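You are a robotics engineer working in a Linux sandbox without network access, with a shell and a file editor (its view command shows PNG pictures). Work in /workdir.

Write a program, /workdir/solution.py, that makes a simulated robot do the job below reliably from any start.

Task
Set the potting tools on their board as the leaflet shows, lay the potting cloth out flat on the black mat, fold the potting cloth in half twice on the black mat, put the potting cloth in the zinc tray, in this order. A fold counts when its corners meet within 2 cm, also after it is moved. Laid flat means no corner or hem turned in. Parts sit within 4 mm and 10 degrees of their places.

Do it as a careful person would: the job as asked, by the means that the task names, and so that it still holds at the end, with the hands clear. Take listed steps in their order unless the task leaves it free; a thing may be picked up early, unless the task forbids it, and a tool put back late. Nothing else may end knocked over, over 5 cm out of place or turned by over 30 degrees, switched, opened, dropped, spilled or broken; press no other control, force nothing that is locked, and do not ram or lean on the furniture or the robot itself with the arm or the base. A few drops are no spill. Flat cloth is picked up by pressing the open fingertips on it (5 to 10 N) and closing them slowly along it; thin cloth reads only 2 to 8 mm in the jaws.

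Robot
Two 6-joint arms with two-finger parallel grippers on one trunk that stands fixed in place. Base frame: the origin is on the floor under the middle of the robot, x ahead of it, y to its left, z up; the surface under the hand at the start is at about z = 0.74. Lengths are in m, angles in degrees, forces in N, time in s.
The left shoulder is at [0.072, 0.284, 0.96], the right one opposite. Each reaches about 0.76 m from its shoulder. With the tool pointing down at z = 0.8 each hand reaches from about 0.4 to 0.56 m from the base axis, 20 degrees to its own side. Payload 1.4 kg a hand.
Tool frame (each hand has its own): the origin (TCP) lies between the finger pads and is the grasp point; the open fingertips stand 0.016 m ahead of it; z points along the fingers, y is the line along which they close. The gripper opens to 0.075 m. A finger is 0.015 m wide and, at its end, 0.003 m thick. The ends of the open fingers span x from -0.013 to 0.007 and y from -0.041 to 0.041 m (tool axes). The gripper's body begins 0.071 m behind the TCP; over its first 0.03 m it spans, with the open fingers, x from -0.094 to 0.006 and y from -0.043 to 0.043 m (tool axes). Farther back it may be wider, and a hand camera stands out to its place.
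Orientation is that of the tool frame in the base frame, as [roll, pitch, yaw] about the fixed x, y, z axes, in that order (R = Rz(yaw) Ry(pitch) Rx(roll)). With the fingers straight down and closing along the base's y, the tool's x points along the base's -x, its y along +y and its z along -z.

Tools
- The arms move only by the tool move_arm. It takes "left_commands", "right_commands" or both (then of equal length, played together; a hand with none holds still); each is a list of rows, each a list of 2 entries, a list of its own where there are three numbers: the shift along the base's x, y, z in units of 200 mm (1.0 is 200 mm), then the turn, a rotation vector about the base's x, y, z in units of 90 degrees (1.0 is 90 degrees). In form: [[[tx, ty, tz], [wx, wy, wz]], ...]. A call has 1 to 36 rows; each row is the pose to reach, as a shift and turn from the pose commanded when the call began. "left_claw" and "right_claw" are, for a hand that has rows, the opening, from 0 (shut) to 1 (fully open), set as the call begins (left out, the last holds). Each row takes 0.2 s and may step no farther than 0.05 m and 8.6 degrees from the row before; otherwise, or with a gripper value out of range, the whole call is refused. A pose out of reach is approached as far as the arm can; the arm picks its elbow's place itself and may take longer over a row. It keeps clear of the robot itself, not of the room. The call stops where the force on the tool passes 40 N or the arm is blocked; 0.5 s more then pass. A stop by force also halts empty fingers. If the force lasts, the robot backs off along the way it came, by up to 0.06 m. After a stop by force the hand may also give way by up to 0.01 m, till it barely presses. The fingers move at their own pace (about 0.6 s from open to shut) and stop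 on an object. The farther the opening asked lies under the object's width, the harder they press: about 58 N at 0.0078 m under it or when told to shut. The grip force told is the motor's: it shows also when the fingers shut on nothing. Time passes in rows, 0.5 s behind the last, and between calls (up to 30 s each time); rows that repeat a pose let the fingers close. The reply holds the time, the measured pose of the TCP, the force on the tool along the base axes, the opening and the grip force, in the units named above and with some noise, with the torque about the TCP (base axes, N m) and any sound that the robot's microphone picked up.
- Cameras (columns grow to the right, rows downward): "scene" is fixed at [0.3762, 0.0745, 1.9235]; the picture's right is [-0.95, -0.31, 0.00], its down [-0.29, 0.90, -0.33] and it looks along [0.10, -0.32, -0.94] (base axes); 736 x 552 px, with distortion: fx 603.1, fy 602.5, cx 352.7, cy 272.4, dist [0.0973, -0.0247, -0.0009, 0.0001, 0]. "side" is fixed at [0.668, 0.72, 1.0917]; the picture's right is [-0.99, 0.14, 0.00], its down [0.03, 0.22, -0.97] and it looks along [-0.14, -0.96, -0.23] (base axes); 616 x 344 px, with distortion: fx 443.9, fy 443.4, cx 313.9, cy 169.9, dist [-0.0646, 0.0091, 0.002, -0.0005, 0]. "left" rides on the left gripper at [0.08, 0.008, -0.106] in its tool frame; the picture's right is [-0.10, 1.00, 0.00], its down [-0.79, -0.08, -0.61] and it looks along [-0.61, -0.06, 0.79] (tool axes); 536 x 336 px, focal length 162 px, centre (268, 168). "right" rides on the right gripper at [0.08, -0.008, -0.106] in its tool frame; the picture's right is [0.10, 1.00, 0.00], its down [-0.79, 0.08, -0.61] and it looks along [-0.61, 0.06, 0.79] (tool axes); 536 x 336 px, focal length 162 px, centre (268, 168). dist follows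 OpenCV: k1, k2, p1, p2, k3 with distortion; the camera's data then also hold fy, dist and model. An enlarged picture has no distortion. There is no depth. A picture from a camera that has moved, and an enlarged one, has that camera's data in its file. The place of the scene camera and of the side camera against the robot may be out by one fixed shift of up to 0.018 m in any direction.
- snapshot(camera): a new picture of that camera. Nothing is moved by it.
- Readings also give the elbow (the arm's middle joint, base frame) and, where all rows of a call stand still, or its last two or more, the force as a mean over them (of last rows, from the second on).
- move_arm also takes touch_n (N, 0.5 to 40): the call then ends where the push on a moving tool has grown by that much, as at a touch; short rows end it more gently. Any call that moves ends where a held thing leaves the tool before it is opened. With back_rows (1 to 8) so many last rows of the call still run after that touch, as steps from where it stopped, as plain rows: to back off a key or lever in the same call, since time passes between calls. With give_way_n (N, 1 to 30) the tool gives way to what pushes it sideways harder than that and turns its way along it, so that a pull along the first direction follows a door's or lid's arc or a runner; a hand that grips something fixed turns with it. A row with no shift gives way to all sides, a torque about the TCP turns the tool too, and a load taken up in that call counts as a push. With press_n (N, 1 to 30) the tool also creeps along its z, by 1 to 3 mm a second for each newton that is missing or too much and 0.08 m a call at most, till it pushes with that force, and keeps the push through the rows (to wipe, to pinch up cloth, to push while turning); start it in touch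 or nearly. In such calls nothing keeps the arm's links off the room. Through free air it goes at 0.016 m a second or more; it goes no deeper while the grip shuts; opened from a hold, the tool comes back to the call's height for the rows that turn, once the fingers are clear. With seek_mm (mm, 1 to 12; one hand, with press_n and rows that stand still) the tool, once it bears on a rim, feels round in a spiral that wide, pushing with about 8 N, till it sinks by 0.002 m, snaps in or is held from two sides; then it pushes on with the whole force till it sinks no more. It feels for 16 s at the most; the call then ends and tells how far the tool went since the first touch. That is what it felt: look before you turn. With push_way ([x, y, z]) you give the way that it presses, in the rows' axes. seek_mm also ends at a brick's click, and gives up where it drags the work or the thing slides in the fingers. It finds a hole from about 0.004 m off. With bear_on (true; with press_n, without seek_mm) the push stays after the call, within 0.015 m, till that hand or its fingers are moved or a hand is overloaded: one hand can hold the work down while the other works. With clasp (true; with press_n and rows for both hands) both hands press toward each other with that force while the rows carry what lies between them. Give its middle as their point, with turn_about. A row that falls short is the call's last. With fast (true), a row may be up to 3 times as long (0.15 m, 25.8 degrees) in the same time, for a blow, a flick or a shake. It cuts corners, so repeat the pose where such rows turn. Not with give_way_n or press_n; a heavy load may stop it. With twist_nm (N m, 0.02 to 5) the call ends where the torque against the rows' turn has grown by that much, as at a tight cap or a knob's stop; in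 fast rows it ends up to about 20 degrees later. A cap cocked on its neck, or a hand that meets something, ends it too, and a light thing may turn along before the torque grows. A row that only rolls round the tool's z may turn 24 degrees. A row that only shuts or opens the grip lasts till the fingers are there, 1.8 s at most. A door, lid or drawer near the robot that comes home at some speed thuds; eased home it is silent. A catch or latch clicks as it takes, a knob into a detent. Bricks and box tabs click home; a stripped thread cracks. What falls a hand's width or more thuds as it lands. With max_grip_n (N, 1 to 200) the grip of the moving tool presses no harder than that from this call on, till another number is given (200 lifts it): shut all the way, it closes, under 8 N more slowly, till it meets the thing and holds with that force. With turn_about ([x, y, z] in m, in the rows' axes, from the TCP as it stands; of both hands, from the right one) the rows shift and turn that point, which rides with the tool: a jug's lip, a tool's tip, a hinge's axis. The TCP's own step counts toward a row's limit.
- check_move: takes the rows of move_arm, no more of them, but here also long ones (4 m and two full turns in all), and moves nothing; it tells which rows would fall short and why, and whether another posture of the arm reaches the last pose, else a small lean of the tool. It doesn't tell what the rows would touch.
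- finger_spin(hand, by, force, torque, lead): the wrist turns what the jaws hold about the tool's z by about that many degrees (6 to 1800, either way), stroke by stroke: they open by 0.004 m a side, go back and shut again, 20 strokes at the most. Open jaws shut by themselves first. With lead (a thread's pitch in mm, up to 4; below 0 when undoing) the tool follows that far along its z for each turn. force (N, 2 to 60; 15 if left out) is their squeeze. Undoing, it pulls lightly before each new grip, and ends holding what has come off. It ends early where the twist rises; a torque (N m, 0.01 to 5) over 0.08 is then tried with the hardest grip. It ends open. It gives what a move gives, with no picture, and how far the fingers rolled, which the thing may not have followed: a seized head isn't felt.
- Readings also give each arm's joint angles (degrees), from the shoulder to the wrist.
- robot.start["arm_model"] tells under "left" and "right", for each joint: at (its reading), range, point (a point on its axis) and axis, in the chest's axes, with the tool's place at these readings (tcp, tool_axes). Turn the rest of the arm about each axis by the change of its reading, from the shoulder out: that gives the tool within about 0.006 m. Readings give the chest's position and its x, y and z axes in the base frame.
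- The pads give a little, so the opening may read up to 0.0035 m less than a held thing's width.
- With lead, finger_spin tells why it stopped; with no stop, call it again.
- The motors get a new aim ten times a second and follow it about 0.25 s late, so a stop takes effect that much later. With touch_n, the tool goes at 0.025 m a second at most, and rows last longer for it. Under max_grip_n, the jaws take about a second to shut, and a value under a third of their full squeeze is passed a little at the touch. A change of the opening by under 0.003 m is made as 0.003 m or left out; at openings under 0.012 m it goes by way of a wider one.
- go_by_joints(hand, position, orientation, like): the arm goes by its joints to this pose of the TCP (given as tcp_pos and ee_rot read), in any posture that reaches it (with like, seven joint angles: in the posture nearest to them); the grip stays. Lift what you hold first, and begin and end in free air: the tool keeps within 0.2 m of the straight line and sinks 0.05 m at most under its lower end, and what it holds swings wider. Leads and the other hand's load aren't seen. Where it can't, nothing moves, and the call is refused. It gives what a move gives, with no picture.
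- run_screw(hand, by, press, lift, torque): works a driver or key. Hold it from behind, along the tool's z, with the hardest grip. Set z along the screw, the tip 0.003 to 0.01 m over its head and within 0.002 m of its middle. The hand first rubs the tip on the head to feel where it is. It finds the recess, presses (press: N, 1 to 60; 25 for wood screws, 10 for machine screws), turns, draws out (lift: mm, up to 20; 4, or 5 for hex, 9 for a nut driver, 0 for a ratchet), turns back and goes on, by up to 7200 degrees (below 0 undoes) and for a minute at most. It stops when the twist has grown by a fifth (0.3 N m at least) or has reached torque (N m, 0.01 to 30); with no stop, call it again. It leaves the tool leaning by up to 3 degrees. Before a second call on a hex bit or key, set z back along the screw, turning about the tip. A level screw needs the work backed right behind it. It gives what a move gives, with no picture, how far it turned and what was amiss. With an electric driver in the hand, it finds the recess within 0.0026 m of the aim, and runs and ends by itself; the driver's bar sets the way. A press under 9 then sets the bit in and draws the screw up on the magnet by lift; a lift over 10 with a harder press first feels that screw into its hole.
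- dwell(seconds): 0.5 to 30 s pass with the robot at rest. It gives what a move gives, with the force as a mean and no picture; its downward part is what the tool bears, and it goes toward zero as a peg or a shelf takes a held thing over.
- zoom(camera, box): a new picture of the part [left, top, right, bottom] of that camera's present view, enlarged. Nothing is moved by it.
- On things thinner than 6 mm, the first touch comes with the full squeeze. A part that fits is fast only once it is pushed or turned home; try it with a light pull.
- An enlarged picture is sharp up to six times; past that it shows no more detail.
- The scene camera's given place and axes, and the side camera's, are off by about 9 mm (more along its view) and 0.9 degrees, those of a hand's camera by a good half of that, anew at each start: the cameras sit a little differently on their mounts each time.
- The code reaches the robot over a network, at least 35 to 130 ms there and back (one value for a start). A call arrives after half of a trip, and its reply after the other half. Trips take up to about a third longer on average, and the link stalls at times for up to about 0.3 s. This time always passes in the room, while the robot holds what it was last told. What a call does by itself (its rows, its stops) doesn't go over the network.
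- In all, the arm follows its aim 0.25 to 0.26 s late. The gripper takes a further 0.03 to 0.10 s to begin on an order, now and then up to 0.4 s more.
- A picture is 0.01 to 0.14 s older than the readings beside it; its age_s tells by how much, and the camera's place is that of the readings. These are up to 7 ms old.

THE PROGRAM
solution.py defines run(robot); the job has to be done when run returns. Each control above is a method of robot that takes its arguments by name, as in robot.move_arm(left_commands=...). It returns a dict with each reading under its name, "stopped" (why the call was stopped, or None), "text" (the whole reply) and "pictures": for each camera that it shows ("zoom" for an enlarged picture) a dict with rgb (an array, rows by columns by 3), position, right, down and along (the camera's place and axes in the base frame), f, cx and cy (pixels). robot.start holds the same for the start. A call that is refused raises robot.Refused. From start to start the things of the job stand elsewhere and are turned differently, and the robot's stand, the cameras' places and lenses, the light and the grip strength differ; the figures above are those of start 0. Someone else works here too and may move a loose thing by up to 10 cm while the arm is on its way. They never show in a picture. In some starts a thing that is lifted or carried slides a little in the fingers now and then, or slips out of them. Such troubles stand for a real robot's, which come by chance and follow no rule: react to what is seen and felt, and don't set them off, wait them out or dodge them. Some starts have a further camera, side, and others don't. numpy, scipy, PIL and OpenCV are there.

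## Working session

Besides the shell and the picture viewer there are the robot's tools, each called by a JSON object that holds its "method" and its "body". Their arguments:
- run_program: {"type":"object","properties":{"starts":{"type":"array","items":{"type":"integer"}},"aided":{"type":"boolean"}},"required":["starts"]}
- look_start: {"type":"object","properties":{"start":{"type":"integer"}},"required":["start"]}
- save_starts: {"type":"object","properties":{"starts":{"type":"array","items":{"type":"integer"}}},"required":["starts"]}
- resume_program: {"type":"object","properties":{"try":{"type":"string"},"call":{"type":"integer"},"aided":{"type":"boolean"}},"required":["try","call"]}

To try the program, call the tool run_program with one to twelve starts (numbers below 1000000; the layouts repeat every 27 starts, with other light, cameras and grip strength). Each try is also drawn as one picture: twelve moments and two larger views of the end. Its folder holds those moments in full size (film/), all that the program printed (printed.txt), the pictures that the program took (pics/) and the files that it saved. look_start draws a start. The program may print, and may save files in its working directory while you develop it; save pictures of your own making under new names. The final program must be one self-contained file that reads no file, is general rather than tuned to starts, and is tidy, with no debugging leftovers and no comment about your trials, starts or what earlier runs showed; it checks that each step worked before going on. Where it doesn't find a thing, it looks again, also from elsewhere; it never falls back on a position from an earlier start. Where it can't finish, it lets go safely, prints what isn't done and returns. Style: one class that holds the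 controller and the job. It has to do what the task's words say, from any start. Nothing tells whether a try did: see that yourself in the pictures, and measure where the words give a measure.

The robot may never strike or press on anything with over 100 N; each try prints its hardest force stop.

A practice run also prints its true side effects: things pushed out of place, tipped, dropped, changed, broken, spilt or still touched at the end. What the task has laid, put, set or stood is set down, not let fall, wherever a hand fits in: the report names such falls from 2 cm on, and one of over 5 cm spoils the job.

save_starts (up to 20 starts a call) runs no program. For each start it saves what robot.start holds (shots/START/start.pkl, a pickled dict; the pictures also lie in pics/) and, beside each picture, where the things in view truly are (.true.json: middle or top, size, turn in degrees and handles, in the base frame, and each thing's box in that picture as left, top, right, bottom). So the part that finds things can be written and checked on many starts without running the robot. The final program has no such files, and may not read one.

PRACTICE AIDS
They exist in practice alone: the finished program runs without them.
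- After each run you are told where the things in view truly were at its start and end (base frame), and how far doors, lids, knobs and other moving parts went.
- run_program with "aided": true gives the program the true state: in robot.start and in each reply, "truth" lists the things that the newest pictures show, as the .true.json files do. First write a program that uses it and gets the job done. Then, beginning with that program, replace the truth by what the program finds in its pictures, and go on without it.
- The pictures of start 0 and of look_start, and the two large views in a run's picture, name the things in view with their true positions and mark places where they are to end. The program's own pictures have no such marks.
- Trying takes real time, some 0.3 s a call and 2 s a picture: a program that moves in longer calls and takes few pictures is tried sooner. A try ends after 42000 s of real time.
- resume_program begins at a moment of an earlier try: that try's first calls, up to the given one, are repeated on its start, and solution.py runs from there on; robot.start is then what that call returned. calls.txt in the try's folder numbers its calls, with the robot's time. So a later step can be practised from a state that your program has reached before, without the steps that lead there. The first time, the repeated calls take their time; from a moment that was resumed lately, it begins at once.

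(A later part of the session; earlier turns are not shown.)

```bash
cd /workdir && sed -n 270,525p src/k_items.py; sed -n 1,75p src/f_items.py
```

```text
        """For each of the poses, which grasp looks easiest between there and its end pose, and a rough cost of that."""
        best = np.argsort(costs)[:14]
        T = S[:, None] @ grasps[best]
        q, slack = self.angles_for(hand, T)
        slack = np.minimum(slack, self.angles_for(hand, pose(p=0.08 * UP) @ T)[1])
        swing = np.abs(q - self.angles_for(hand, ends[best] @ grasps[best])[0]) @ [0.5, 0.3, 0.3, 0.1, 0.3, 0.15]
        cost = costs[best] + swing + 5 * np.maximum(0.25 - slack, 0) + 50 * (slack < 0.03)
        return best[cost.argmin(1)], cost.min(1)

    def plan_move(self, item, holder=None, grasp=None, relay_cost=2.0, turning=False):
        """The best next move of an item: into its seat, or to a place from where it can be brought there; or None.

        An item that has toppled or rolled over is set down so turned that it comes to rest nearer to the right way up;
        where no hand can raise it as it lies, it is first only turned."""
        P, seat, roll = self.poses[item.name], self.board @ item.seat, np.sign(self.rolls.get(item.name, 0))
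        righting = shifted(rolled(-0.66 * roll), 0.002 * UP) if roll else np.eye(4) if stands(P) else NEARLY_RAISED
        righting = pose(TOPPLED, (item.width / 2 - item.rest) * UP) if turning else righting
        grasps = grasp[None] if holder else item.grasps if stands(P) else item.turning if turning else item.raising
        takes = {h: self.best_tilts(h, item, P, grasps) for h in HANDS} if holder is None else {holder: (np.zeros(1), P[None])}
        S, ground = self.relay_places(item, righting)
        usual = next(other for other in KIT if other.name == item.name)
        tipped, onward = S @ righting, usual.grasps
        gives = {h: self.best_tilts(h, usual, seat, onward, 90) for h in HANDS}
        if turning and len(S):
            gives = {h: self.best_places(h, item, S[::5] @ NEARLY_RAISED, ground[::5], item.raising) for h in HANDS}
            S, onward = tipped, item.raising
        moves = []

        def least():
            return min([m.cost for m in moves] + [50])

        def consider(hand, k, target, cost, final):
            if cost < least():
                way, more = self.plan_lift(hand, item, takes[hand][1][k], target, grasps[k])
                moves.append(NS(hand=hand, grasp=grasps[k], start=takes[hand][1][k], target=target, way=way, final=final, cost=cost + more))

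        for hand, (cost, _) in takes.items() if stands(P) and not roll and item is usual else ():
            more, ends = gives[hand] if holder is None else self.best_tilts(hand, item, seat, grasps, 90)
            for k in np.argsort(cost + more)[:8]:
                consider(hand, k, ends[k], (cost + more)[k], True)
        for first, second in [(a, b) for a in takes for b in HANDS if len(S) and takes[a][0].min() + gives[b][0].min() + relay_cost < least()]:
            i, a = self.easiest_grasps(first, tipped, grasps, *takes[first][::-1])
            k, b = self.easiest_grasps(second, S, onward, *gives[second][::-1])
            order = np.argsort(a + b + ground)
            order = order[np.sort(np.unique(S[order, :2, 3].round(3), axis=0, return_index=True)[1])][:60]
            cost = (relay_cost + ground[order] + takes[first][0][i[order]] + gives[second][0][k[order]]
                    + self.access_cost(first, item, tipped[order], grasps[i[order]]) + self.access_cost(second, usual, S[order], onward[k[order]]))
            for c, n in sorted(zip(cost, order))[:6]:
                if c < least():
                    consider(first, i[n], tipped[n], c + self.plan_lift(second, item, S[n], gives[second][1][k[n]], onward[k[n]])[1], False)
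        if least() >= 50 and not (stands(P) or turning):
            return self.plan_move(item, holder, grasp, relay_cost, True)
        return min((m for m in moves if m.cost < 50), key=lambda m: m.cost, default=None)

    # ------------------------------------------------------------ moving a tool

    def holds(self, hand, item):
        return max(item.width - 0.011, 0.001) < self.gap(hand) < item.width + 0.005

    def lose_item(self, hand, item, T):
        """Opens the hand and draws it back from a tool pose; how the item lies is no longer known."""
        P = self.poses[item.name]
        self.poses[item.name] = flat_pose(*P[:2, 3], float(self.floor_under(P[:3, 3])) + item.rest, heading(P[:, 0]))
        if not item.upright:
            self.rolls[item.name] = 0
        self.work_jaws([hand], item.opening)
        self.follow({hand: [T @ STAND_OFF, self.hover_over(hand, T)]}, 0.03, still=0)

    def feel_floor(self, hand, item, T):
        """Touches the ground beside a flat item; gives the tool pose put right in height, or None if a finger stands on something."""
        P = self.poses[item.name]
        clear = item.rest - item.depth if self.floor_under(P[:3, 3]) < P[2, 3] - 0.006 else 0.0005
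        for depth in (clear + 0.007, clear + 0.014):
            self.follow({hand: [shifted(T, -depth * UP)]}, 0.006, free=False)
            sunk = T[2, 3] - self.where(hand)[2, 3]
            if sunk < depth - 0.003:
                break
        log('   floor %.1f of %.1f' % (sunk * 1e3, depth * 1e3), self.reading[hand + '_ft_force'])  # DEV
        return shifted(T, (clear - sunk) * UP) if sunk > clear - 0.008 else None

    def approach_item(self, item, move):
        """Looks at an item from close by; gives the tool pose that grips it, or None."""
        hand, tilt = move.hand, inverse(self.poses[item.name]) @ move.start
        T = move.start @ move.grasp
        self.travel(hand, self.hover_over(hand, T), item.opening, still=0)
        for count in range(3):
            self.follow({hand: [T @ STAND_OFF]}, 0.03, still=3)
            P, cam = self.look_at_item(hand, item, self.poses[item.name])
            if P is None:
                self.decoys.append((item.name, self.poses.pop(item.name)))
                break
            change, self.poses[item.name] = pose_change(self.poses[item.name], P), P
            steady = norm(change[0]) < 0.012 and norm(change[1]) < 0.1
            if not steady and self.access_cost(hand, item, (P @ tilt)[None], move.grasp[None])[0] > 50:
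                break
            T = P @ tilt @ move.grasp
            if steady or count == 2:
                self.check_roll(hand, item, P, cam)
                return T
        self.follow({hand: [self.hover_over(hand, T)]}, 0.03, still=0)
        return None

    def straddle(self, hand, item, goal):
        """Brings the open fingers to rest on either side of an item, rather too deep than too high; tells whether they got there."""
        if self.follow({hand: [goal]}, 0.01):
            return False
        self.settle(hand, goal, 0.002 if item.upright else 0.0012, 2)
        for depth in (0.001, 0.004):
            if not item.upright and self.where(hand)[2, 3] > goal[2, 3] + 0.002:
                log('   too high', np.round(pose_change(goal, self.where(hand))[0] * 1e3, 1), np.round(self.band[hand] / FRICTION_BAND, 1).tolist())  # DEV
                self.follow({hand: [shifted(goal, -depth * UP)]}, 0.003, free=False)
        return norm(pose_change(goal, self.where(hand))[0]) < (0.017 if item.upright else 0.025)

    def pick_item(self, item, move):
        """Grips an item; gives the tool's pose in the item's frame, or None."""
        hand, T = move.hand, self.approach_item(item, move)
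        if T is None:
            return None
        self.handled.add(item.name)
        self.delivered.discard(item.name)
        near = T @ pose(p=-(0.035 if item.upright else 0.02) * UP)
        stopped = self.follow({hand: [near]}, 0.02)
        self.settle(hand, near, 0.0015, 2)
        goal = None if stopped else T if item.upright else self.feel_floor(hand, item, T)
        if goal is not None and self.straddle(hand, item, goal):
            reached = self.where(hand)
            self.work_jaws([hand], 0, 2, max_grip_n=item.force)
            log('   grip', hand, self.gap(hand), np.round(pose_change(goal, reached) @ T[:3, :3] * [[1e3], [57.3]], 1).tolist())  # DEV
            if self.holds(hand, item):
                return move.grasp @ pose(p=(inverse(goal) @ reached)[:3, 3] * [1, 0, 1])
        self.lose_item(hand, item, T)
        return None

    def lower_item(self, hand, item, T):
        """Lowers the held item until it rests; tells whether it came down as far as this tool pose."""
        above = shifted(T, (0.018 if item.upright else 0.012) * UP)
        self.follow({hand: [above]}, 0.015)
        if self.holds(hand, item):
            self.settle(hand, above, 0.0012, 5)
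        if self.holds(hand, item):
            self.follow({hand: [shifted(T, -0.005 * UP)]}, 0.007, free=False, still=2)
        log('   down', np.round(pose_change(T, self.where(hand)) * [[1e3], [57.3]], 1).tolist(), self.reading[hand + '_ft_force'])  # DEV
        left = self.where(hand)[:3, 3] - T[:3, 3]
        if item.upright:
            return left[2] + 0.5 * max(norm(left[:2]) - 0.002, 0) < 0.0055
        return left[2] < 0.007 and norm(left[:2]) < (0.004 if left[2] < 0.0025 else 0.0025)

    def deliver(self, item, move, grasp):
        """Carries the held item where the move takes it and sets it down; gives the move made, or None if the item is lost on the way."""
        hand, ways = move.hand, [(move.way[:1], 0.015, 1), (move.way[1:], 0.04, 4)]
        for attempt in range(9):
            for way, step, still in ways:
                if self.holds(hand, item):
                    self.follow({hand: way}, step, still=still)
            if not self.holds(hand, item):
                break
            grasp, target = self.look_in_hand(hand, item, grasp), move.target
            seat = self.look_at_seat(hand, item) if move.final else self.board @ item.seat
            if seat is not None or attempt == 8:
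                target = target if seat is None else seat @ inverse(self.board @ item.seat) @ target
                if (self.lower_item(hand, item, target @ grasp) or not move.final or attempt == 8) and self.holds(hand, item):
                    self.release(hand, item, target, target @ grasp, move.final)
                    return move
            ways = [([shifted(target @ grasp, 0.025 * UP)], 0.015, 3)]
            if seat is None or attempt % 3 == 2:
                self.poses[item.name] = self.where(hand) @ inverse(grasp)
                self.track_furniture(self.picture("scene"))
                move = self.plan_move(item, hand, grasp) or NS(**{**vars(move), "way": move.way[-1:]})
                ways.append((move.way, 0.03, 4))
        log('   LOST', self.gap(hand))  # DEV
        self.poses[item.name] = self.where(hand) @ inverse(grasp)
        self.lose_item(hand, item, self.where(hand))
        return None

    def release(self, hand, item, target, T, final):
        """Lets the item slide home between the loosened fingers, then opens them and draws them back."""
        if self.rolls.get(item.name):
            T = shifted(T, 0.009 * UP - 0.008 * np.sign(T[2, 1]) * unit(T[:3, 1] * [1, 1, 0]))
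            self.follow({hand: [T]}, 0.005, claws={hand: 0.045}, free=False)
        else:
            for gap in (item.width + 0.001, item.opening)[item.upright:]:
                self.work_jaws([hand], gap)
        self.poses[item.name] = flat_pose(*target[:3, 3], heading(target[:, 0])) if stands(target) else target
        self.follow({hand: [T @ pose(p=-0.02 * UP)]}, 0.01, still=0)
        self.follow({hand: [T @ STAND_OFF]}, 0.025, still=3 * final)
        if final:
            self.delivered.add(item.name)
            self.check_seat(hand, item, 0.55 if item.parts[0].colour == "tan" else 0.36)
        elif item.name in self.rolls:
            self.rolls[item.name] = 0
        self.follow({hand: [self.hover_over(hand, T)]}, 0.03, still=0)

    def inspect_seat(self, item):
        """Looks from close by whether an item that the scene camera does not show in its seat is there."""
        seat, elsewhere = self.board @ item.seat, self.poses.pop(item.name, None)
        options = {h: self.best_tilts(h, item, seat, item.grasps, 90) for h in HANDS}
        hand = min(HANDS, key=lambda h: options[h][0].min())
        T, self.poses[item.name] = (options[hand][1] @ item.grasps)[options[hand][0].argmin()], seat
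        self.travel(hand, self.hover_over(hand, T), item.opening, still=0)
        self.follow({hand: [T @ STAND_OFF]}, 0.03, still=3)
        self.check_seat(hand, item, 0.36 if elsewhere is None else 0.55)
        self.follow({hand: [self.hover_over(hand, T)]}, 0.03, still=0)
        log('   INSPECTED', item.name, item.name in self.seated)  # DEV
        if item.name in self.seated:
            self.inspected.add(item.name)
        elif elsewhere is None:
            del self.poses[item.name]
        else:
            self.poses[item.name] = elsewhere

    def choose_hold(self, item, relay_cost):
        """An item as it is held for its next move, and that move or None."""
        for held in [item] + [NS(**{**vars(item), **hold}) for hold in item.other_holds]:
            move = self.plan_move(held, relay_cost=relay_cost)
            if move:
                return held, move
        return item, None

    def bring_item(self, item, tried):
        """Brings an item into its seat, by way of places on the table where no one grasp serves from end to end."""
        for relays in range(6 * (item.name in self.poses)):
            held, move = self.choose_hold(item, 2.0 + 2 * relays)
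            log('MOVE', item.name, move and dev_move(move), 't %.0f' % self.reading['clock'], '' if held is item else held.grasps[3][0, 3])  # DEV
            if move is None:
                if tried:
                    self.draw_near(item)
                break
            self.park([OTHER[move.hand]])
            roll, grasp = self.rolls.get(item.name), self.pick_item(held, move)
            if grasp is not None and (roll or item.name in self.rolls):
                self.poses[item.name] = self.where(move.hand) @ inverse(grasp)
                move = self.plan_move(held, move.hand, grasp) or move
            move = None if grasp is None else self.deliver(held, move, grasp)
            if move is None or move.final or not stands(move.start):
                break
        log('=====', item.name, item.name in self.seated, dev_seat(self, item))  # DEV

    def at_seat(self, item):
        return item.name in self.poses and norm((self.poses[item.name] - self.board @ item.seat)[:3, 3]) < 0.01

    def set_tools(self):
        """Seats the items in the order of the leaflet's steps; tells whether the last look finds all of them at their seats."""
        tries = {item.name: 0 for item in KIT}
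        while True:
            self.review([item for item in KIT if tries[item.name] < 7 and item.name not in self.inspected])
            waiting = [item for item in KIT if item.name not in self.seated and tries[item.name] < 7]
            if not waiting:
                return all(map(self.at_seat, KIT))
            item = min(waiting, key=lambda item: (item.step + 2 * max(tries[item.name] - 4, 0), tries[item.name]))
            tries[item.name] += 1
            if item.name in self.delivered and not self.at_seat(item):
                self.inspect_seat(item)
            if item.name not in self.poses and tries[item.name] % 3 == 0:
                self.look_around(item)
            if item.name not in self.seated:
                self.bring_item(item, tries[item.name] > 1)


# ---------------------------------------------------------------- the potting tools

def lathed(profile, sides=32):
    """Corner points of a body turned about z; the profile lists heights and radii in mm."""
    angles = (np.arange(sides) + 0.5) * 2 * math.pi / sides
    return np.array([[r * math.cos(a), r * math.sin(a), z] for z, r in profile for a in angles]) / 1000


def lying(points):
    return points[:, [2, 0, 1]]


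def flat_head(outline, thick):
    """Corner points of a tool's head from half of its outline, in mm."""
    return np.array([[x, s * y, z * thick / 2] for x, y in outline for s in (1, -1) for z in (1, -1)]) / 1000


def wires(*lines):
    """Convex pieces of wire along polylines, in mm."""
    return [np.vstack([box_corners(p, 1.1) for p in ends]) / 1000 for line in lines for ends in zip(line, line[1:])]


def stands(T):
    return T[2, 2] > 0.5


def spout_turned(cam, T):
    """A bottle's pose turned half round if its spout shows better, as a dark line, on the other side."""
    def darkness(P):
        middle = project(cam, apply(P, np.linspace(SPOUT[:6].mean(0), SPOUT[6:].mean(0), 8)[3:] - BOTTLE_GRIP * UP))
        across = unit((middle[-1] - middle[0])[::-1] * [1, -1]) * 0.001 * cam.f[0] / norm(P[:3, 3] - cam.T[:3, 3])
        tones = np.log(sample(cam.image, middle + np.arange(-6, 7)[:, None, None] * across).mean(2) + 8)
        line, sides = tones[4:9].min(0), np.minimum(tones[:3].max(0), tones[-3:].max(0))
        return (np.clip(sides - line, 0, 0.8) - 0.5 * line).mean()

    return max(T, slid(T, [0, 0, math.pi]), key=darkness)


def head_turned(cam, T):
    """A tool's pose turned end for end if its shaft shows at the other end of the handle."""
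    def streaks(P):
        strip = apply(P, box_grid((0.051, 0), (0.008, 0.012), 0.001)).reshape(17, -1, 3)
        return np.abs(np.diff(np.log(sample(cam.image, project(cam, strip)).mean((0, 2)) + 8))).sum()

    return max(T, slid(T, [0, 0, math.pi]), key=streaks)


def kit_item(name, seat, parts, **traits):
    """A thing made of convex (colour, points) parts; the first is the one by which it is found."""
    item = NS(name=name, seat=pose(p=seat), parts=[NS(colour=c, points=p) for c, p in parts], solids=[], **traits)
    points = []
    for part in item.parts:
        low, high = part.points.min(0), part.points.max(0)
        half = (high - low) / 2
        radius = half[:2].min() * item.upright
        item.solids.append(solid(pose(p=low + half), half - [radius, radius, 0], radius))
        lattice = np.array(list(itertools.product(*(np.linspace(a, b, math.ceil((b - a) / 0.02) + 1) for a, b in zip(low, high)))))
        points.append(lattice - np.maximum(distance_to(item.solids[-1], lattice), 0)[:, None]
                      * np.array([unit((p - low - half) * [1, 1, 0]) for p in lattice]))
    item.bulk = np.concatenate(points)
    return item


def upright(name, step, well, parts, grip_height, width, force, pointed=lambda cam, T: T):
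    """A round thing; its frame lies on its axis, at the height where it is gripped."""
    grasps = [pose(R, 0.003 * R[:, 0]) for yaw in np.radians(np.arange(0, 360, 15))
              for R in (hand_axes(yaw, lean) for lean in np.radians([-26, -14, 0, 12, 24, 33, 41, 47, 52]))]
    raising = [pose(TOPPLED.T @ hand_axes(math.pi * (lean > 0), lean)) for lean in np.radians([-33, -29, -25, 34, 38, 42, 46])]
    turning = [pose(TOPPLED.T @ hand_axes(yaw, lean)) for yaw in (0, math.pi) for lean in np.radians([-24, -12, 0, 12, 24, 36])]
    parts = [(colour, points - grip_height * UP) for colour, points in parts]
    return kit_item(name, [*well, grip_height - WELL_DEPTH], parts, step=step, upright=True, rest=grip_height, width=width, force=force,
                    opening=width + 0.014, sway=0.17, grasps=np.array(grasps), raising=np.array(raising), turning=np.array(turning),
                    tilts=np.eye(4)[None], pointed=pointed, other_holds=[])
```

```bash
cd /workdir; cat t159.py; sed -i 's/j.spreads=iter(range(\([0-9]\)));/PATIENCE=j.reading["clock"]+250;/' t144.py; grep -n clock mock.py | head
```

```text
import glob,re,numpy as np
for f in sorted(glob.glob('runs/0[789]*/dev.txt')):
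    L=open(f).read().split('\n')
    for i,l in enumerate(L):
        if l.startswith('   rises'):
            a=re.findall(r'\[([^\]]*)\]',l)
            if len(a)<3: continue
            r=np.array(a[0].split(),float);z=np.array(a[1].split(','),float);x=np.array(a[2].split(),float)
            fo=next((m for m in L[i:i+8] if 'fold: grip' in m),None);F=next((m for m in L[i:i+25] if m.startswith('FOLD')),None)
            if not fo or not F: continue
            way=float(re.search(r'way (-?\d+)',fo)[1]);lower=(x-x.mean())*np.cos(np.radians(way))
            if z.max()>=8:
                F2=next((m for m in L[i:i+120] if m.startswith('FOLD') and 'fold2' in m),'')
                print(f[5:-8],' '.join('%s z%d(r%d)'%('LOW' if lower[k]>0 else 'UP ',z[k],r[k]) for k in range(4) if z[k]>=8),re.search(r'\{.*\}',F)[0],F2[F2.find('MAX'):][:14])
            else: print(f[5:-8],'-',re.search(r'\{.*\}',F)[0])
22:        s.start=start(i);s.cmd={h:read_pose(s.start,h) for h in HANDS};s.gap={h:.075 for h in HANDS};s.clock=0;s.tex=None;s.width=.002;s.maxspan=9;s.calls=0;s.stuck={};s.far=0
24:        r={'stopped':None,'clock':s.clock,'text':''};P={h:s.stuck.get(h,s.cmd[h]).copy() for h in HANDS}
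46:        s.clock+=.2*n+.6;return s.read()
48:        s.cmd[hand]=pose(Rotation.from_euler('xyz',orientation,degrees=True).as_matrix(),position);s.stuck.pop(hand,0);s.clock+=1;return s.read()
50:    def dwell(s,seconds): s.clock+=seconds;return s.read()
```

```bash
cd /workdir && cat exp/devhead.py exp/p1.py exp/plib.py; cat exp/clib.py exp/ilib.py | cut -c1-260; head -5 runs/091_start179/calls.txt | cut -c1-300; ls runs/091_start179/pics | wc -l
```

```text
import pickle, time, glob, os
from PIL import Image
np.set_printoptions(precision=3, suppress=True, linewidth=200)
LOG = open('dev.txt', 'w')
def log(*a):
    print(*a, file=LOG); LOG.flush()
def slim(cam):
    return {k: v for k, v in vars(cam).items() if k not in ('image', 'tones', 'maps')}
def things(r):
    return {t['name']: t for t in r['truth']}
class Counted:
    def __init__(s, robot):
        s._cap = [3200]; s._r = robot; s.start = robot.start; s.Refused = robot.Refused; s.n = 0; s.real = {}; s.truth = {t['name']: t for t in robot.start.get('truth', [])}
    def __getattr__(s, k):
        f = getattr(s._r, k)
        def g(**a):
            s.n += 1
            t0 = time.time(); r = f(**a); key = k + ('P' if 'press_n' in a else ''); s.real[key] = s.real.get(key, 0) + time.time() - t0
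            if r.get('clock',0)>getattr(s,'_cap',[1e9])[0]: s._cap[0]+=60;raise TimeoutError
            if r.get('truth'): s.truth.update({t['name']: t for t in r['truth']})
            if r.get('stopped'): log('   [stop]', s.n, r['stopped'][:70])
            if 'short' in r.get('text',''): i=r['text'].index('short');log('   [short]',s.n,r['text'][max(0,i-80):i+120].replace('\n',' '))
            return r
        return g
def ck_key(r): return 'ck_%.1f_%.3f_%.3f' % (r['clock'], r['left_tcp_pos'][0], r['right_tcp_pos'][1])
def checkpoint(j, name=''):
    j.reading = j.robot.dwell(seconds=0.5)
    d = {k: v for k, v in vars(j).items() if k not in ('robot', 'reading', 'sightings')}
    d['_n'] = j.robot.n; d['_pos'] = (j.reading['clock'], j.reading['left_tcp_pos'], j.reading['right_tcp_pos'])
    pickle.dump(d, open('ck_%d.pkl' % j.robot.n, 'wb')); log('CHECKPOINT', name, 'call', j.robot.n, 'clock', j.reading['clock'])
def restore(robot):
    r = robot.start; best = None
    for f in sorted(glob.glob('/workdir/runs/*/ck_*.pkl'))[::-1][:400]:
        d = pickle.load(open(f, 'rb')); c, l, rr = d['_pos']
        e = abs(c - r['clock']) * .01 + norm(np.subtract(l, r['left_tcp_pos'])) + norm(np.subtract(rr, r['right_tcp_pos']))
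        if best is None or e < best[0]: best = (e, d, f)
        if e < 3e-4: break
    log('restored', best[2], best[0])
    j = PottingJob.__new__(PottingJob); vars(j).update(best[1]); j.robot = Counted(robot); j.robot.n = j._n; j.reading = r
    j.aim_lost=dict.fromkeys(HANDS,True);vars(j).setdefault('rolls',{});vars(j).setdefault('handled',set())
    if j.band['left'].ndim==1: j.band={h:np.tile(FRICTION_BAND,(2,1)) for h in HANDS}
    return j
def ortho_view(cam, T, half, res):
    xs = np.arange(-half, half, res) + res / 2
    X, Y = np.meshgrid(xs, xs[::-1]); return sample(cam.rgb, project(cam, apply(T, np.stack([X, Y, 0 * X], -1))))
def box_round(cam, P, margin=8):
    u = project(cam, P); lo = u.min(0) - margin; hi = u.max(0) + margin; h, w = cam.rgb.shape[:2]
    return [max(0, lo[0]), max(0, lo[1]), min(w, hi[0]), min(h, hi[1])]
FRAMES = []
def frame(im, label=''):
    im = np.ascontiguousarray(im); cv2.putText(im, str(label), (4, 16), 0, .55, (255, 255, 0), 1)
    Image.fromarray(im).save('f_%03d.png' % len(FRAMES)); FRAMES.append(label)
_stage=dev_stage
def dev_stage(j,name,arg=None):
    _stage(j,name,arg)
    if name=='items' and not hasattr(j,'t_items'): j.t_items=j.reading['clock'];j.robot._cap[0]=max(min(j.t_items+1850,2650),j.t_items+1200)
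    if name=='fold1' and not getattr(j,'once',0): j.once=1;j.robot._cap[0]=max(j.robot._cap[0],j.reading['clock']+550)
def may_redo(j): return False and not hasattr(j,'redone') and j.robot._cap[0]-j.reading['clock']>600
def dev_redo(j):
    if may_redo(j) and int(j.reading['clock']*10)%4==0 and abs(wrap(4*heading(j.mat[:,0])))<1.5: j.redone=1;log('FORCED REDO from mat');return True
_stow=PottingJob.stow_cloth
def stow(j,*a):
    r=_stow(j,*a);log('STOWED',r,pairs(j))
    if r and may_redo(j): j.redone=1;log('FORCED REDO from tray');return False
    return r
PottingJob.stow_cloth=stow
_attempt=PottingJob.attempt
def attempt(j,step):
    for _ in range(3):
        try: return _attempt(j,step)
        except TimeoutError: raise
        except Exception: log('BUG',traceback.format_exc()[-900:]);j.leave_off()
PottingJob.attempt=attempt
def run(robot):
    j=PottingJob(Counted(robot));j.keep=0;j.robot._cap[0]=1500
    log('UNDONE',guarded(j.perform));guarded(dev_done,j)
import traceback
VIEWS=[]
def tcloth(j): return j.robot.truth.get('potting cloth') if hasattr(j.robot,'truth') else None
def keepv(j,v,tag,**more):
    k='%03d_%s'%(len(VIEWS),tag);VIEWS.append(k)
    pickle.dump(dict(origin=v.origin,tones=v.tones.astype(np.float16),unk=np.packbits(v.unk),rgb=cv2.imencode('.png',v.rgb)[1],truth=tcloth(j),mat=j.mat,tmat=getattr(j.robot,'truth',{}).get('black mat'),scene=j.scene_pose,**more),open('v_%s.pkl'%k,'wb'));return k
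def tshort(j):
    t=tcloth(j)
    if not t: return ''
    C=np.array(t['own_corners']);return 'open %.2f tshort %s z %s'%(t['lies_open'],np.round(376-np.linalg.norm(C-np.roll(C,1,0),axis=1)*1e3).astype(int).tolist(),np.round(C[:,2]*1e3-742).astype(int).tolist())
def dev_smooth(j,v,s,astray):
    log('SMOOTH',keepv(j,v,'smooth'),'share %.3f flaw %.0f astray %.0f'%(v.share,s.flaw*1e3,astray*1e3),*[np.round(x*1e3).astype(int).tolist() for x in (s.missing,s.notches,s.short,s.slack[:2])],tshort(j),'t %.0f'%j.reading['clock'])
def dev_round(j,v,g):
    log('ROUND',keepv(j,v,'round',marks=[x.point for x in (g or {}).values()]),'share %.2f'%v.share,g and {h:'%.1f'%x.hem for h,x in g.items()},tshort(j),'t %.0f n %d'%(j.reading['clock'],j.robot.n))
def dev_near(j,near,view,point): keepv(j,near,'near',point=point)
def dev_hang(j): pass
def dev_laid(j):
    j.robot.snapshot(camera='left');log('   laid',pairs(j))
def pairs(j):
    t=tcloth(j)
    if not t: return ''
    C=np.array(t['own_corners']);return {'%d%d'%(a,b):np.round((C[b]-C[a])*1e3).astype(int).tolist() for a,b in itertools.combinations(range(4),2) if norm(C[a]-C[b])<.12}
def dev_place(j,p): j.flat_truth=true_corners(j).copy();log('   fold: grip %d mid %s way %d %s'%(np.degrees(heading(p.grip.u)),p.middle,np.degrees(heading(p.way)),np.round(p.parts,1)),'tilt',[round(np.degrees(np.arcsin(abs(p.plans[h][-1][2,1])))) for h in HANDS])
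def dev_ridge(j,view,place,shifts):
    ref=keepv(j,view,'ref');C0=np.array(j.flat_truth);g=place.grip
    for h in HANDS:
        p=g.middle+SIDE[h]*g.reach*g.u;v=j.look_at_cloth(h,p,.2)
        if v: keepv(j,v,'lift',hand=h,T=j.where(h),ref=ref,point=p,way=place.way,shift=shifts[h],u=g.u)
    log('   hems moved',np.round((true_corners(j)-C0)[:,:2]@place.way*1e3))
def folded_view(j,tag,near=None):
    j.park();j.track_furniture(j.picture('scene'));v=j.look_at_cloth('scene',near);w=j.look_at_cloth('scene',v.middle,.24 if v.share>.35 else .16)
    log('FOLD',keepv(j,w,tag),'share %.3f'%w.share,pairs(j),'top',(tcloth(j) or {}).get('top_z'),'t %.0f n %d'%(j.reading['clock'],j.robot.n));return w
def offset(j): return j.mat[:2,3]-np.array(j.robot.truth['black mat']['top'][:2]) if 'black mat' in j.robot.truth else np.zeros(2)
def tpose(j,n):
    t=j.robot.truth.get(n);return t and (np.round(np.array(t['centre'][:2])*1e3).tolist(),t['yaw'])
def guarded(f,*a):
    try: return f(*a)
    except Exception: log('CRASH',traceback.format_exc()[-900:])
def dev_strip(j,v,s,flaw,here,best): log('STRIP',keepv(j,v,'strip'),'share %.3f flaw %.0f'%(v.share,flaw*1e3),*[np.round(x*1e3).astype(int).tolist() for x in (s.sides,s.ragged,s.skew)],'facing %d here %.1f/%.1f best %.1f/%.1f swing %d by %s'%(np.degrees(heading(s.facing)),here.cost,here.grip,best.cost,best.grip,np.degrees(wrap(best.yaw-here.yaw)),best.middle-s.middle),pairs(j))
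def dev_tray(j,P,m): v=P.view;log('TRAYED',keepv(j,v,'tray'),'share %.3f margin %.0f slip %.0f'%(v.share,m*1e3,P.slip*1e3),pairs(j),'t %.0f n %d'%(j.reading['clock'],j.robot.n))
def dev_packet(j,v,P,swing): log('PACKET',keepv(j,v,'packet'),'share %.3f'%v.share,np.round(P.sides*1e3).astype(int).tolist(),'swing %d slip %.0f'%(np.degrees(swing),P.slip*1e3),pairs(j))
def tray_name(j): return 'zinc tray' if 'zinc tray' in j.robot.truth else 'kit tray'
def dev_stage(j,name,arg=None):
    j.stage=(name,arg)
    if name=='items':
        log('ITEMS',[dev_seat(j,it)[5:] for it in KIT],'intr %.3f %.3f'%(j.intrusion(j.board,BOARD_HALF),j.intrusion(j.tray,TRAY_HALF)),j.strayed('board'),j.strayed('tray'))
    if name in('fold1','fold2'):
        v=folded_view(j,name);sidepic(j,name,np.r_[v.middle,MAT_Z],.13)
    checkpoint(j,name);times(j)
def dev_done(j):
    j.picture('scene');log('END',[dev_seat(j,it)[5:] for it in KIT],j.strayed('board'),j.strayed('tray'),pairs(j));times(j)
def dev_pinch(j,h,T):
    if tcloth(j): log('   corner dist',np.round(np.linalg.norm(true_corners(j)[:,:2]+offset(j)-apply(T,FINGERTIP)[:2],axis=1)*1e3).astype(int).tolist())
def dev_fetched(j,g):
    v=j.look_at_cloth()
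    if v: log('   fetched',keepv(j,v,'round',marks=[x.point for x in g.values()]))
def restore_from(robot,f):
    d=pickle.load(open(f,'rb'));j=PottingJob.__new__(PottingJob);vars(j).update(d);j.robot=Counted(robot);j.reading=robot.start;j.aim_lost=dict.fromkeys(HANDS,True);j.parking=getattr(j,'parking',dict.fromkeys(HANDS,PARKED));j.first_seen={};j.heap=[];j.spreads=iter(range(45));return j
def landing_pics(j,label):
    ims=[]
    for h in HANDS:
        c=j.zoom_on(h,j.tip(h)+np.array([[x,y,z] for x in(-.05,.05) for y in(-.05,.05) for z in(-.03,.01)]));ims.append(cv2.resize(c.rgb,(round(220*c.rgb.shape[1]/c.rgb.shape[0]),220),interpolation=cv2.INTER_AREA))
    m=(j.tip('left')+j.tip('right'))/2
    for name in('scene','side'):
        if name in j.gains:
            c=camera_of(j.robot.snapshot(camera=name)['pictures'][name]) if name=='side' else j.scene
            r=j.picture(name,box_round(c,np.vstack([box_corners(j.tip(h),.04) for h in HANDS]),0)).rgb;s=min(220/r.shape[0],330/r.shape[1]);r=cv2.resize(r,None,fx=s,fy=s,interpolation=cv2.INTER_AREA)
            ims.append(np.pad(r,((0,220-r.shape[0]),(0,0),(0,0))))
    im=np.hstack(ims)[:,:1300];frame(np.pad(im,((0,0),(0,1300-im.shape[1]),(0,0))),label)
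def landing_log(j,label,way):
    j.robot.snapshot(camera='left');C=true_corners(j);o=[]
    for h in HANDS:
        p=j.tip(h);d=C+np.r_[offset(j),0]-p;k=np.linalg.norm(d,axis=1).argmin();o.append('tip x %.0f z %.0f corner ahead %.0f z %.0f'%(p[:2]@way*1e3,(p[2]-MAT_Z)*1e3,d[k,:2]@way*1e3,C[k,2]*1e3-742))
    log('   ',label,' | '.join(o))
def dev_place(j,p):
    if not tcloth(j): return log('   fold: grip %d mid %s way %d %s'%(np.degrees(heading(p.grip.u)),p.middle,np.degrees(heading(p.way)),np.round(p.parts,1)))
    C=j.flat_truth=true_corners(j).copy();trail=[i for i in range(4) if (C[i,:2]-C[:,:2].mean(0))@p.way<0];lead=[i for i in range(4) if i not in trail]
    if p.grip.inner:
        tops=getattr(j,'tops',None)
        if tops: j.order=sorted(trail,key=lambda i:i not in tops)+sorted(lead,key=lambda i:i in tops)
        else: j.order=sorted(trail,key=lambda i:-C[i,2]);j.order+=sorted(lead,key=lambda i:(i-j.order[0])%2)
        j.axes2=np.array([p.way,SIDE[list(p.grip.inner)[0]]*p.grip.u])
    else: j.tops=trail;j.order=None
    log('   fold: grip %d mid %s way %d %s'%(np.degrees(heading(p.grip.u)),p.middle,np.degrees(heading(p.way)),np.round(p.parts,1)),'tilt',*[[int(np.degrees(math.atan2(-T[:2,2]@p.way,-T[2,2]))) for T in p.plans[h][-7::3]] for h in HANDS],'open',p.grip.inner and list(p.grip.inner),pairs(j))
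def pairs(j):
    t=tcloth(j)
    if not t: return ''
    C=np.array(t['own_corners']);D=np.linalg.norm(C[:,None]-C,axis=2)
    if D.max()<.12 and getattr(j,'order',None):
        R=(C[j.order,:2]-C[j.order[2],:2])@j.axes2.T
        return 'LAYERS s %s out %s z %s MAX %.0f ADJ %.0f'%(*[np.round(x*1e3).astype(int).tolist() for x in (R[:,0],R[:,1],C[j.order,2]-.742)],D.max()*1e3,max(D[i,i-1] for i in range(4))*1e3)
    return {'%d%d'%(a,b):np.round((C[b]-C[a])*1e3).astype(int).tolist() for a,b in itertools.combinations(range(4),2) if D[a,b]<.12}
def dev_ridge(j,view,place,shifts):
    if tcloth(j): j.robot.snapshot(camera='left');log('   hems moved',np.round((true_corners(j)-j.flat_truth)[j.order or slice(4),:2]@place.way*1e3),[j.gap(h) for h in HANDS])
def dev_rises(j,c,r):
    C=true_corners(j) if tcloth(j) else None
    log('   rises',np.round(r*1e3),C is not None and [round(C[np.linalg.norm(C[:,:2]+offset(j)-p,axis=1).argmin(),2]*1e3-742) for p in c],np.round(c[:,0],2))
def dev_scoop(j,h):
    c=j.zoom_on(h,j.tip(h)+np.array([[x,y,z] for x in(-.05,.05) for y in(-.05,.05) for z in(-.01,.02)]));Image.fromarray(c.rgb).save('scoop_%d.png'%j.robot.n);log('    ',pairs(j))

def dev_redo(j): return False
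def draw_view(v,truth=None):
    im=np.ascontiguousarray(v.rgb[::-1]);H=im.shape[0]
    def px(p): q=(np.asarray(p)[:2]-v.origin)/PLAN_STEP;return int(q[0]),int(H-1-q[1])
    for c in v.corners:
        col=(0,255,0) if c.own>.5 else (255,128,0) if c.own>.1 else (0,128,255)
        for s in c.sides: cv2.line(im,px(c.tip),px(c.tip+.02*s),col,1)
    if truth is not None:
        for k,p in enumerate(truth): cv2.putText(im,str(k),px(p),0,.5,(0,255,255))
    for p in getattr(v,'marks',[]): cv2.circle(im,px(p),3,(255,0,255),-1)
    return im[60:-60,60:-60]
def true_corners(j): return np.array(j.robot.truth['potting cloth']['own_corners'])
def top(j,label=''):
    if not hasattr(j,'backdrop'): j.backdrop=None
    v=j.look_at_cloth();t=j.robot.truth['potting cloth'];C=true_corners(j)
    frame(draw_view(v,C),'%s %.2f %.2f'%(label,t['lies_open'],v.share))
    log(label,'corners',np.round(C*1e3).astype(int).tolist(),t['lies_open'],t['top_z'],'t %.0f'%j.reading['clock'],'n',j.robot.n)
    return v,C
def side(j,label='',name='side',box=None):
    frame(j.picture(name,box).rgb,label)
    log(label,'corners',np.round(true_corners(j)*1e3).astype(int).tolist(),'tips',j.tip('left'),j.tip('right'),j.gap('left'),j.gap('right'))
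def side_zoom(j,label,p,half=.08):
    c=camera_of(j.robot.snapshot(camera='side')['pictures']['side']);side(j,label,'side',box_round(c,box_corners(p,half),0))
def hem_pinch(j,h,tip,u,n,gap=.035,inset=.006,end=.009):
    for k in range(3):
        p=tip+u*(gap/2+end)+n*(inset+.003*k)
        T,c=j.pinch_pose(h,p,heading(u),gap,.1);ok=j.pinch(h,T,gap)
        log(h,'pinch cost %.1f'%c,'lean',round(np.degrees(np.arccos(-T[2,2]))),ok,j.gap(h),(j.pressed-apply(T,FINGERTIP))*1e3,(j.shut-apply(T,FINGERTIP))*1e3,(j.tip(h)-j.shut)*1e3)
        frame(j.picture(h,[188,90,348,190]).rgb,'lift')
        if ok: return True
        j.work_jaws([h],gap)
def dev_hang(j):
    j.robot.snapshot(camera='left');log('   hang',np.round(true_corners(j)*1e3).astype(int).tolist(),j.tip('left'),j.tip('right'))
def dev_end(j): pass
def tray_things(j):
    T=j.robot.truth;d={}
    for n,t in T.items():
        if 'size' in t and any(k in n for k in ('bottle','blower','tub','spool')): d[n]=[solid(pose(p=t['centre']),(0,0,t['size'][2]/2),t['size'][0]/2)]
        elif 'mini' in n: d[n]=[solid(flat_pose(*t['centre'],math.radians(t['yaw'])),np.array(t['size'])/2)]
    return d
def keep_view(j,v,k):
    pickle.dump(dict(origin=v.origin,tones=v.tones.astype(np.float16),unk=v.unk,rgb=v.rgb,truth=j.robot.truth['potting cloth']),open('v_%s.pkl'%k,'wb'))
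def times(j): log('real',{k:round(v) for k,v in j.robot.real.items()},'cpu %.0f'%time.process_time())
def near_view(j,p,label,half=.07):
    v=j.look_at_cloth('scene',np.asarray(p)[:2],half);frame(cv2.resize(v.rgb[::-1],None,fx=2,fy=2),label);return v
def nearest_hand(j,p,along,gap):
    o={h:j.pinch_pose(h,p[:2],along,gap) for h in HANDS};h=min(o,key=lambda h:o[h][1]+norm(p[:2]-SHOULDER[h][:2]));return h,o[h][0],o[h][1]
def misfit(j):
    C=true_corners(j);d={(a,b):round(norm(C[a]-C[b])*1e3) for a,b in itertools.combinations(range(4),2)};return {k:v for k,v in d.items() if v<90}
def sidepic(j,label,p,half=.2):
    if 'side' in j.gains:
        c=camera_of(j.robot.snapshot(camera='side')['pictures']['side']);frame(cv2.resize(j.picture('side',box_round(c,box_corners(p,half),0)).rgb,None,fx=.8,fy=.8),label)
def crease_fold(j,pts,along,L,ends,way,gap=.035,drag=.04,swing=0):
    axes={}
    for h,p in pts.items():
        T,c=j.pinch_pose(h,p,along,gap,.05);log(h,'cost',c);j.travel(h,shifted(T,.06*UP),gap,still=0)
        ok=j.pinch(h,T,gap);axes[h]=T[:3,:3]
        if not ok: return
    j.carry({h:[np.r_[p,MAT_Z+L+.035]] for h,p in pts.items()},free=False)
    mid=np.r_[np.mean(list(pts.values()),0),MAT_Z+L/2];sidepic(j,'hang',mid);dev_hang(j)
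    R=turn([0,0,swing])
    log('lay',j.carry({h:j.lay_route(ends[h],way,L,drag) for h in pts},{h:[R@axes[h]]*5 for h in pts},free=False));sidepic(j,'laid',mid);dev_hang(j)
    j.let_go(list(pts),gap);j.park();v,C=top(j,'fold');log(misfit(j));sidepic(j,'free',mid)
    return v,C
NAMES={'air blower':'air blower','squeeze bottle':'squeeze bottle','twine spool':'twine spool','powder tub':'sealed powder tub','white fork':'white mini fork','purple dibber':'purple mini dibber','blue brush':'blue mini brush','yellow rake':'yellow mini rake',
def true_item(it,t):
    x=t[NAMES[it.name]];T=flat_pose(*x['centre'],math.radians(x['yaw']))
    return shifted(T,[0,0,it.rest-x['size'][2]/2]) if it.upright else flat_pose(*x['centre'][:2],x['foot_top_z'][0]+.009,math.radians(x['yaw']))@pose(p=[.039-x['size'][0]/2,0,0])
def dev_miss(j,it,P):
    t=getattr(j.robot,'truth',{})
    if P is None or NAMES[it.name] not in t: return ''
    T=true_item(it,t);return 'err %s %.0f tilt %s'%(np.round((P-T)[:3,3]*1e3).astype(int),math.degrees(wrap(heading(P[:,0])-heading(T[:,0]))),t[NAMES[it.name]].get('tilt'))
def dev_seat(j,it):
    t=getattr(j.robot,'truth',{})
    if 'tool board' not in t or NAMES[it.name] not in t: return ''
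    b=t['tool board'];M=inverse(flat_pose(*b['centre'][:2],BOARD_Z,math.radians(b['yaw']))@it.seat)@true_item(it,t)
    return 'TRUE %s %.0f tilt %s'%(np.round(M[:3,3]*1e3,1),math.degrees(heading(M[:,0])),t[NAMES[it.name]].get('tilt'))
def dev_move(m): return '%s %s cost %.1f lean %.0f h %.3f to %s'%(m.hand,'seat' if m.final else 'relay',m.cost,math.degrees(math.asin(-m.grasp[2,0])),max(T[2,3] for T in m.way),m.target[:2,3].round(2))
PICS=[]
def dev_pic(j,kind,cam,it,P):
    if not getattr(j,'keep',0): return
    d=slim(cam);d['rgb']=cv2.imencode('.png',cam.rgb)[1];d['covered']=np.packbits(cam.covered)
    pickle.dump(dict(kind=kind,cam=d,item=it.name,P=P,truth=dict(j.robot.truth),board=j.board,poses=dict(j.poses),gains=j.gains,tools={h:j.where(h) for h in HANDS}),open('p_%03d_%s.pkl'%(len(PICS),kind),'wb'));PICS.append(kind)
def dev_area(j,cam,it,places,best):
    if it.name in j.handled and best: k=getattr(j,'keep',0);j.keep=1;dev_pic(j,'area',cam,it,best.pose);j.keep=k
1 0.8 s go_by_joints
2 1.6 s go_by_joints
3 7.0 s move_arm
4 7.0 s snapshot
5 13.4 s move_arm
648
```

```bash
cd /workdir && (time python t144.py 2>&1 | tail -50 | cut -c1-200) 2>&1 & cd /workdir; python t130.py "[13,0,6]" "[0]"; python t163.py; ./fin.sh tmp/final.py; wait
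```

```text
13 0 f1 1.5 way -177: r130 l95 r30 front 8 (11s) f2 2.0 way 142
0 0 f1 1.9 way 33: r130 r130 r30 front 54 (5s) f2 2.8 way -174
6 0 f1 2.4 way -42: l95 l130 front 25 (4s) f2 2.8 way -178
   moved left scene [-5. -8.] hem 1.0 worth 1.2 cost 2.3
   pinch left lean 40 0.005 [[0, 0, 1], [-23, 25, -53], [-23, 25, -53]]
   moved right scene [-0. -0.] hem 1.0 worth 1.9 cost 0.0
   pinch right lean 0 0.005 [[0, 0, 1], [-14, 6, -25], [-14, 6, -25]]
   stretch 0.200 -> 0.500 0.500 0.005 0.005
   flip -0.022 -1
   lay way 180 cost 0.33 8.8 drag 0.07 len 0.29 [array([0.251, 0.35 ]), array([ 0.251, -0.15 ])]
   pair score 2.47 worth 0.7 1.9 hold 0.2 len 0.188 dir 119 cost 2.7 fetch [0, 0]
   moved left scene [-5. -8.] hem 1.0 worth 1.2 cost 2.3
   pinch left lean 40 0.005 [[0, 0, 1], [-23, 25, -53], [-23, 25, -53]]
   moved right scene [1. 1.] hem 1.0 worth 1.9 cost 0.2
   pinch right lean 16 0.005 [[0, 0, 1], [-21, 2, -30], [-21, 2, -30]]
   stretch 0.204 -> 0.474 0.474 0.005 0.005
   flip 0.008 1
   lay way 20 cost 0.49 7.7 drag 0.0 len 0.29 [array([0.5011, 0.4024]), array([ 0.6634, -0.0432])]
   pair score 2.73 worth 0.7 1.9 hold 0.2 len 0.184 dir 101 cost 2.1 fetch [0, 0]
   moved left scene [-5. -8.] hem 1.0 worth 1.2 cost 2.3
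   pinch left lean 40 0.005 [[0, 0, 1], [-23, 25, -53], [-23, 25, -53]]
   moved right scene [-0. -0.] hem 1.0 worth 1.9 cost 0.0
   pinch right lean 0 0.005 [[0, 0, 1], [-14, 6, -25], [-14, 6, -25]]
   stretch 0.200 -> 0.500 0.500 0.005 0.005
   flip -0.022 -1
   lay way 180 cost 0.33 8.8 drag 0.07 len 0.29 [array([0.251, 0.35 ]), array([ 0.251, -0.15 ])]
redo tray None
   stroke left [-84. -48.   0.] 0 [[-3, 1, -6], [-3, 1, -6], [-3, 1, -6], [-3, 1, -6]]
   stroke left [97. 23.  0.] 0 [[-9, 3, -11], [-9, 3, -11], [-9, 3, -11], [-9, 3, -11]]
   stroke left [-84. -48.   0.] 0 [[-3, 1, -6], [-3, 1, -6], [-3, 1, -6], [-3, 1, -6]]
   stroke left [97. 23.  0.] 0 [[-9, 3, -11], [-9, 3, -11], [-9, 3, -11], [-9, 3, -11]]
   pair score 6.23 worth 1.9 1.3 hold 3.1 len 0.334 dir 102 cost 0.0 fetch [0, 0]
   moved left scene [2. 0.] hem 1.0 worth 1.9 cost 0.0
   pinch left lean 0 0.002 [[0, 0, 1], [-10, 5, -7], [-10, 5, -7]]
   moved right scene [-2. -1.] hem 1.0 worth 1.3 cost 0.0
   pinch right lean 0 0.002 [[0, 0, 1], [-11, -5, -15], [-11, -5, -15]]
   stretch 0.328 -> 0.478 0.478 0.002 0.002
   flip -0.089 -1
   lay way -170 cost 0.28 13.4 drag 0.07 len 0.29 [array([0.2517, 0.3302]), array([ 0.3347, -0.1406])]
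   stroke left [97. 23.  0.] 0 [[-9, 3, -11], [-9, 3, -11], [-9, 3, -11], [-9, 3, -11]]
   stroke left [-84. -48.   0.] 0 [[-3, 1, -6], [-3, 1, -6], [-3, 1, -6], [-3, 1, -6]]
   stroke left [97. 23.  0.] 0 [[-9, 3, -11], [-9, 3, -11], [-9, 3, -11], [-9, 3, -11]]
   stroke left [-84. -48.   0.] 0 [[-3, 1, -6], [-3, 1, -6], [-3, 1, -6], [-3, 1, -6]]
   pair score 6.05 worth 1.9 1.3 hold 3.1 len 0.334 dir 102 cost 0.0 fetch [0, 0]
   OVERTURN
   moved left scene [2. 0.] hem 1.0 worth 1.9 cost 0.0
   pinch left lean 0 0.002 [[0, 0, 1], [-10, 5, -7], [-10, 5, -7]]
   moved right scene [-2. -1.] hem 1.0 worth 1.3 cost 0.0
   pinch right lean 0 0.002 [[0, 0, 1], [-11, -5, -15], [-11, -5, -15]]
   stretch 0.328 -> 0.478 0.478 0.002 0.002
   flip 0.089 1
   lay way 20 cost 0.50 9.1 drag 0.0 len 0.29 [array([0.5005, 0.3942]), array([ 0.664, -0.055])]
tucked None

real	1m12.066s
user	1m10.190s
sys	0m2.017s
place [-1.  0.] 17
1.830840651708617
unknown self: set() unused methods: {'__init__', 'perform'}
unused globals {'side', 'run', 'nominal_mount'}
```

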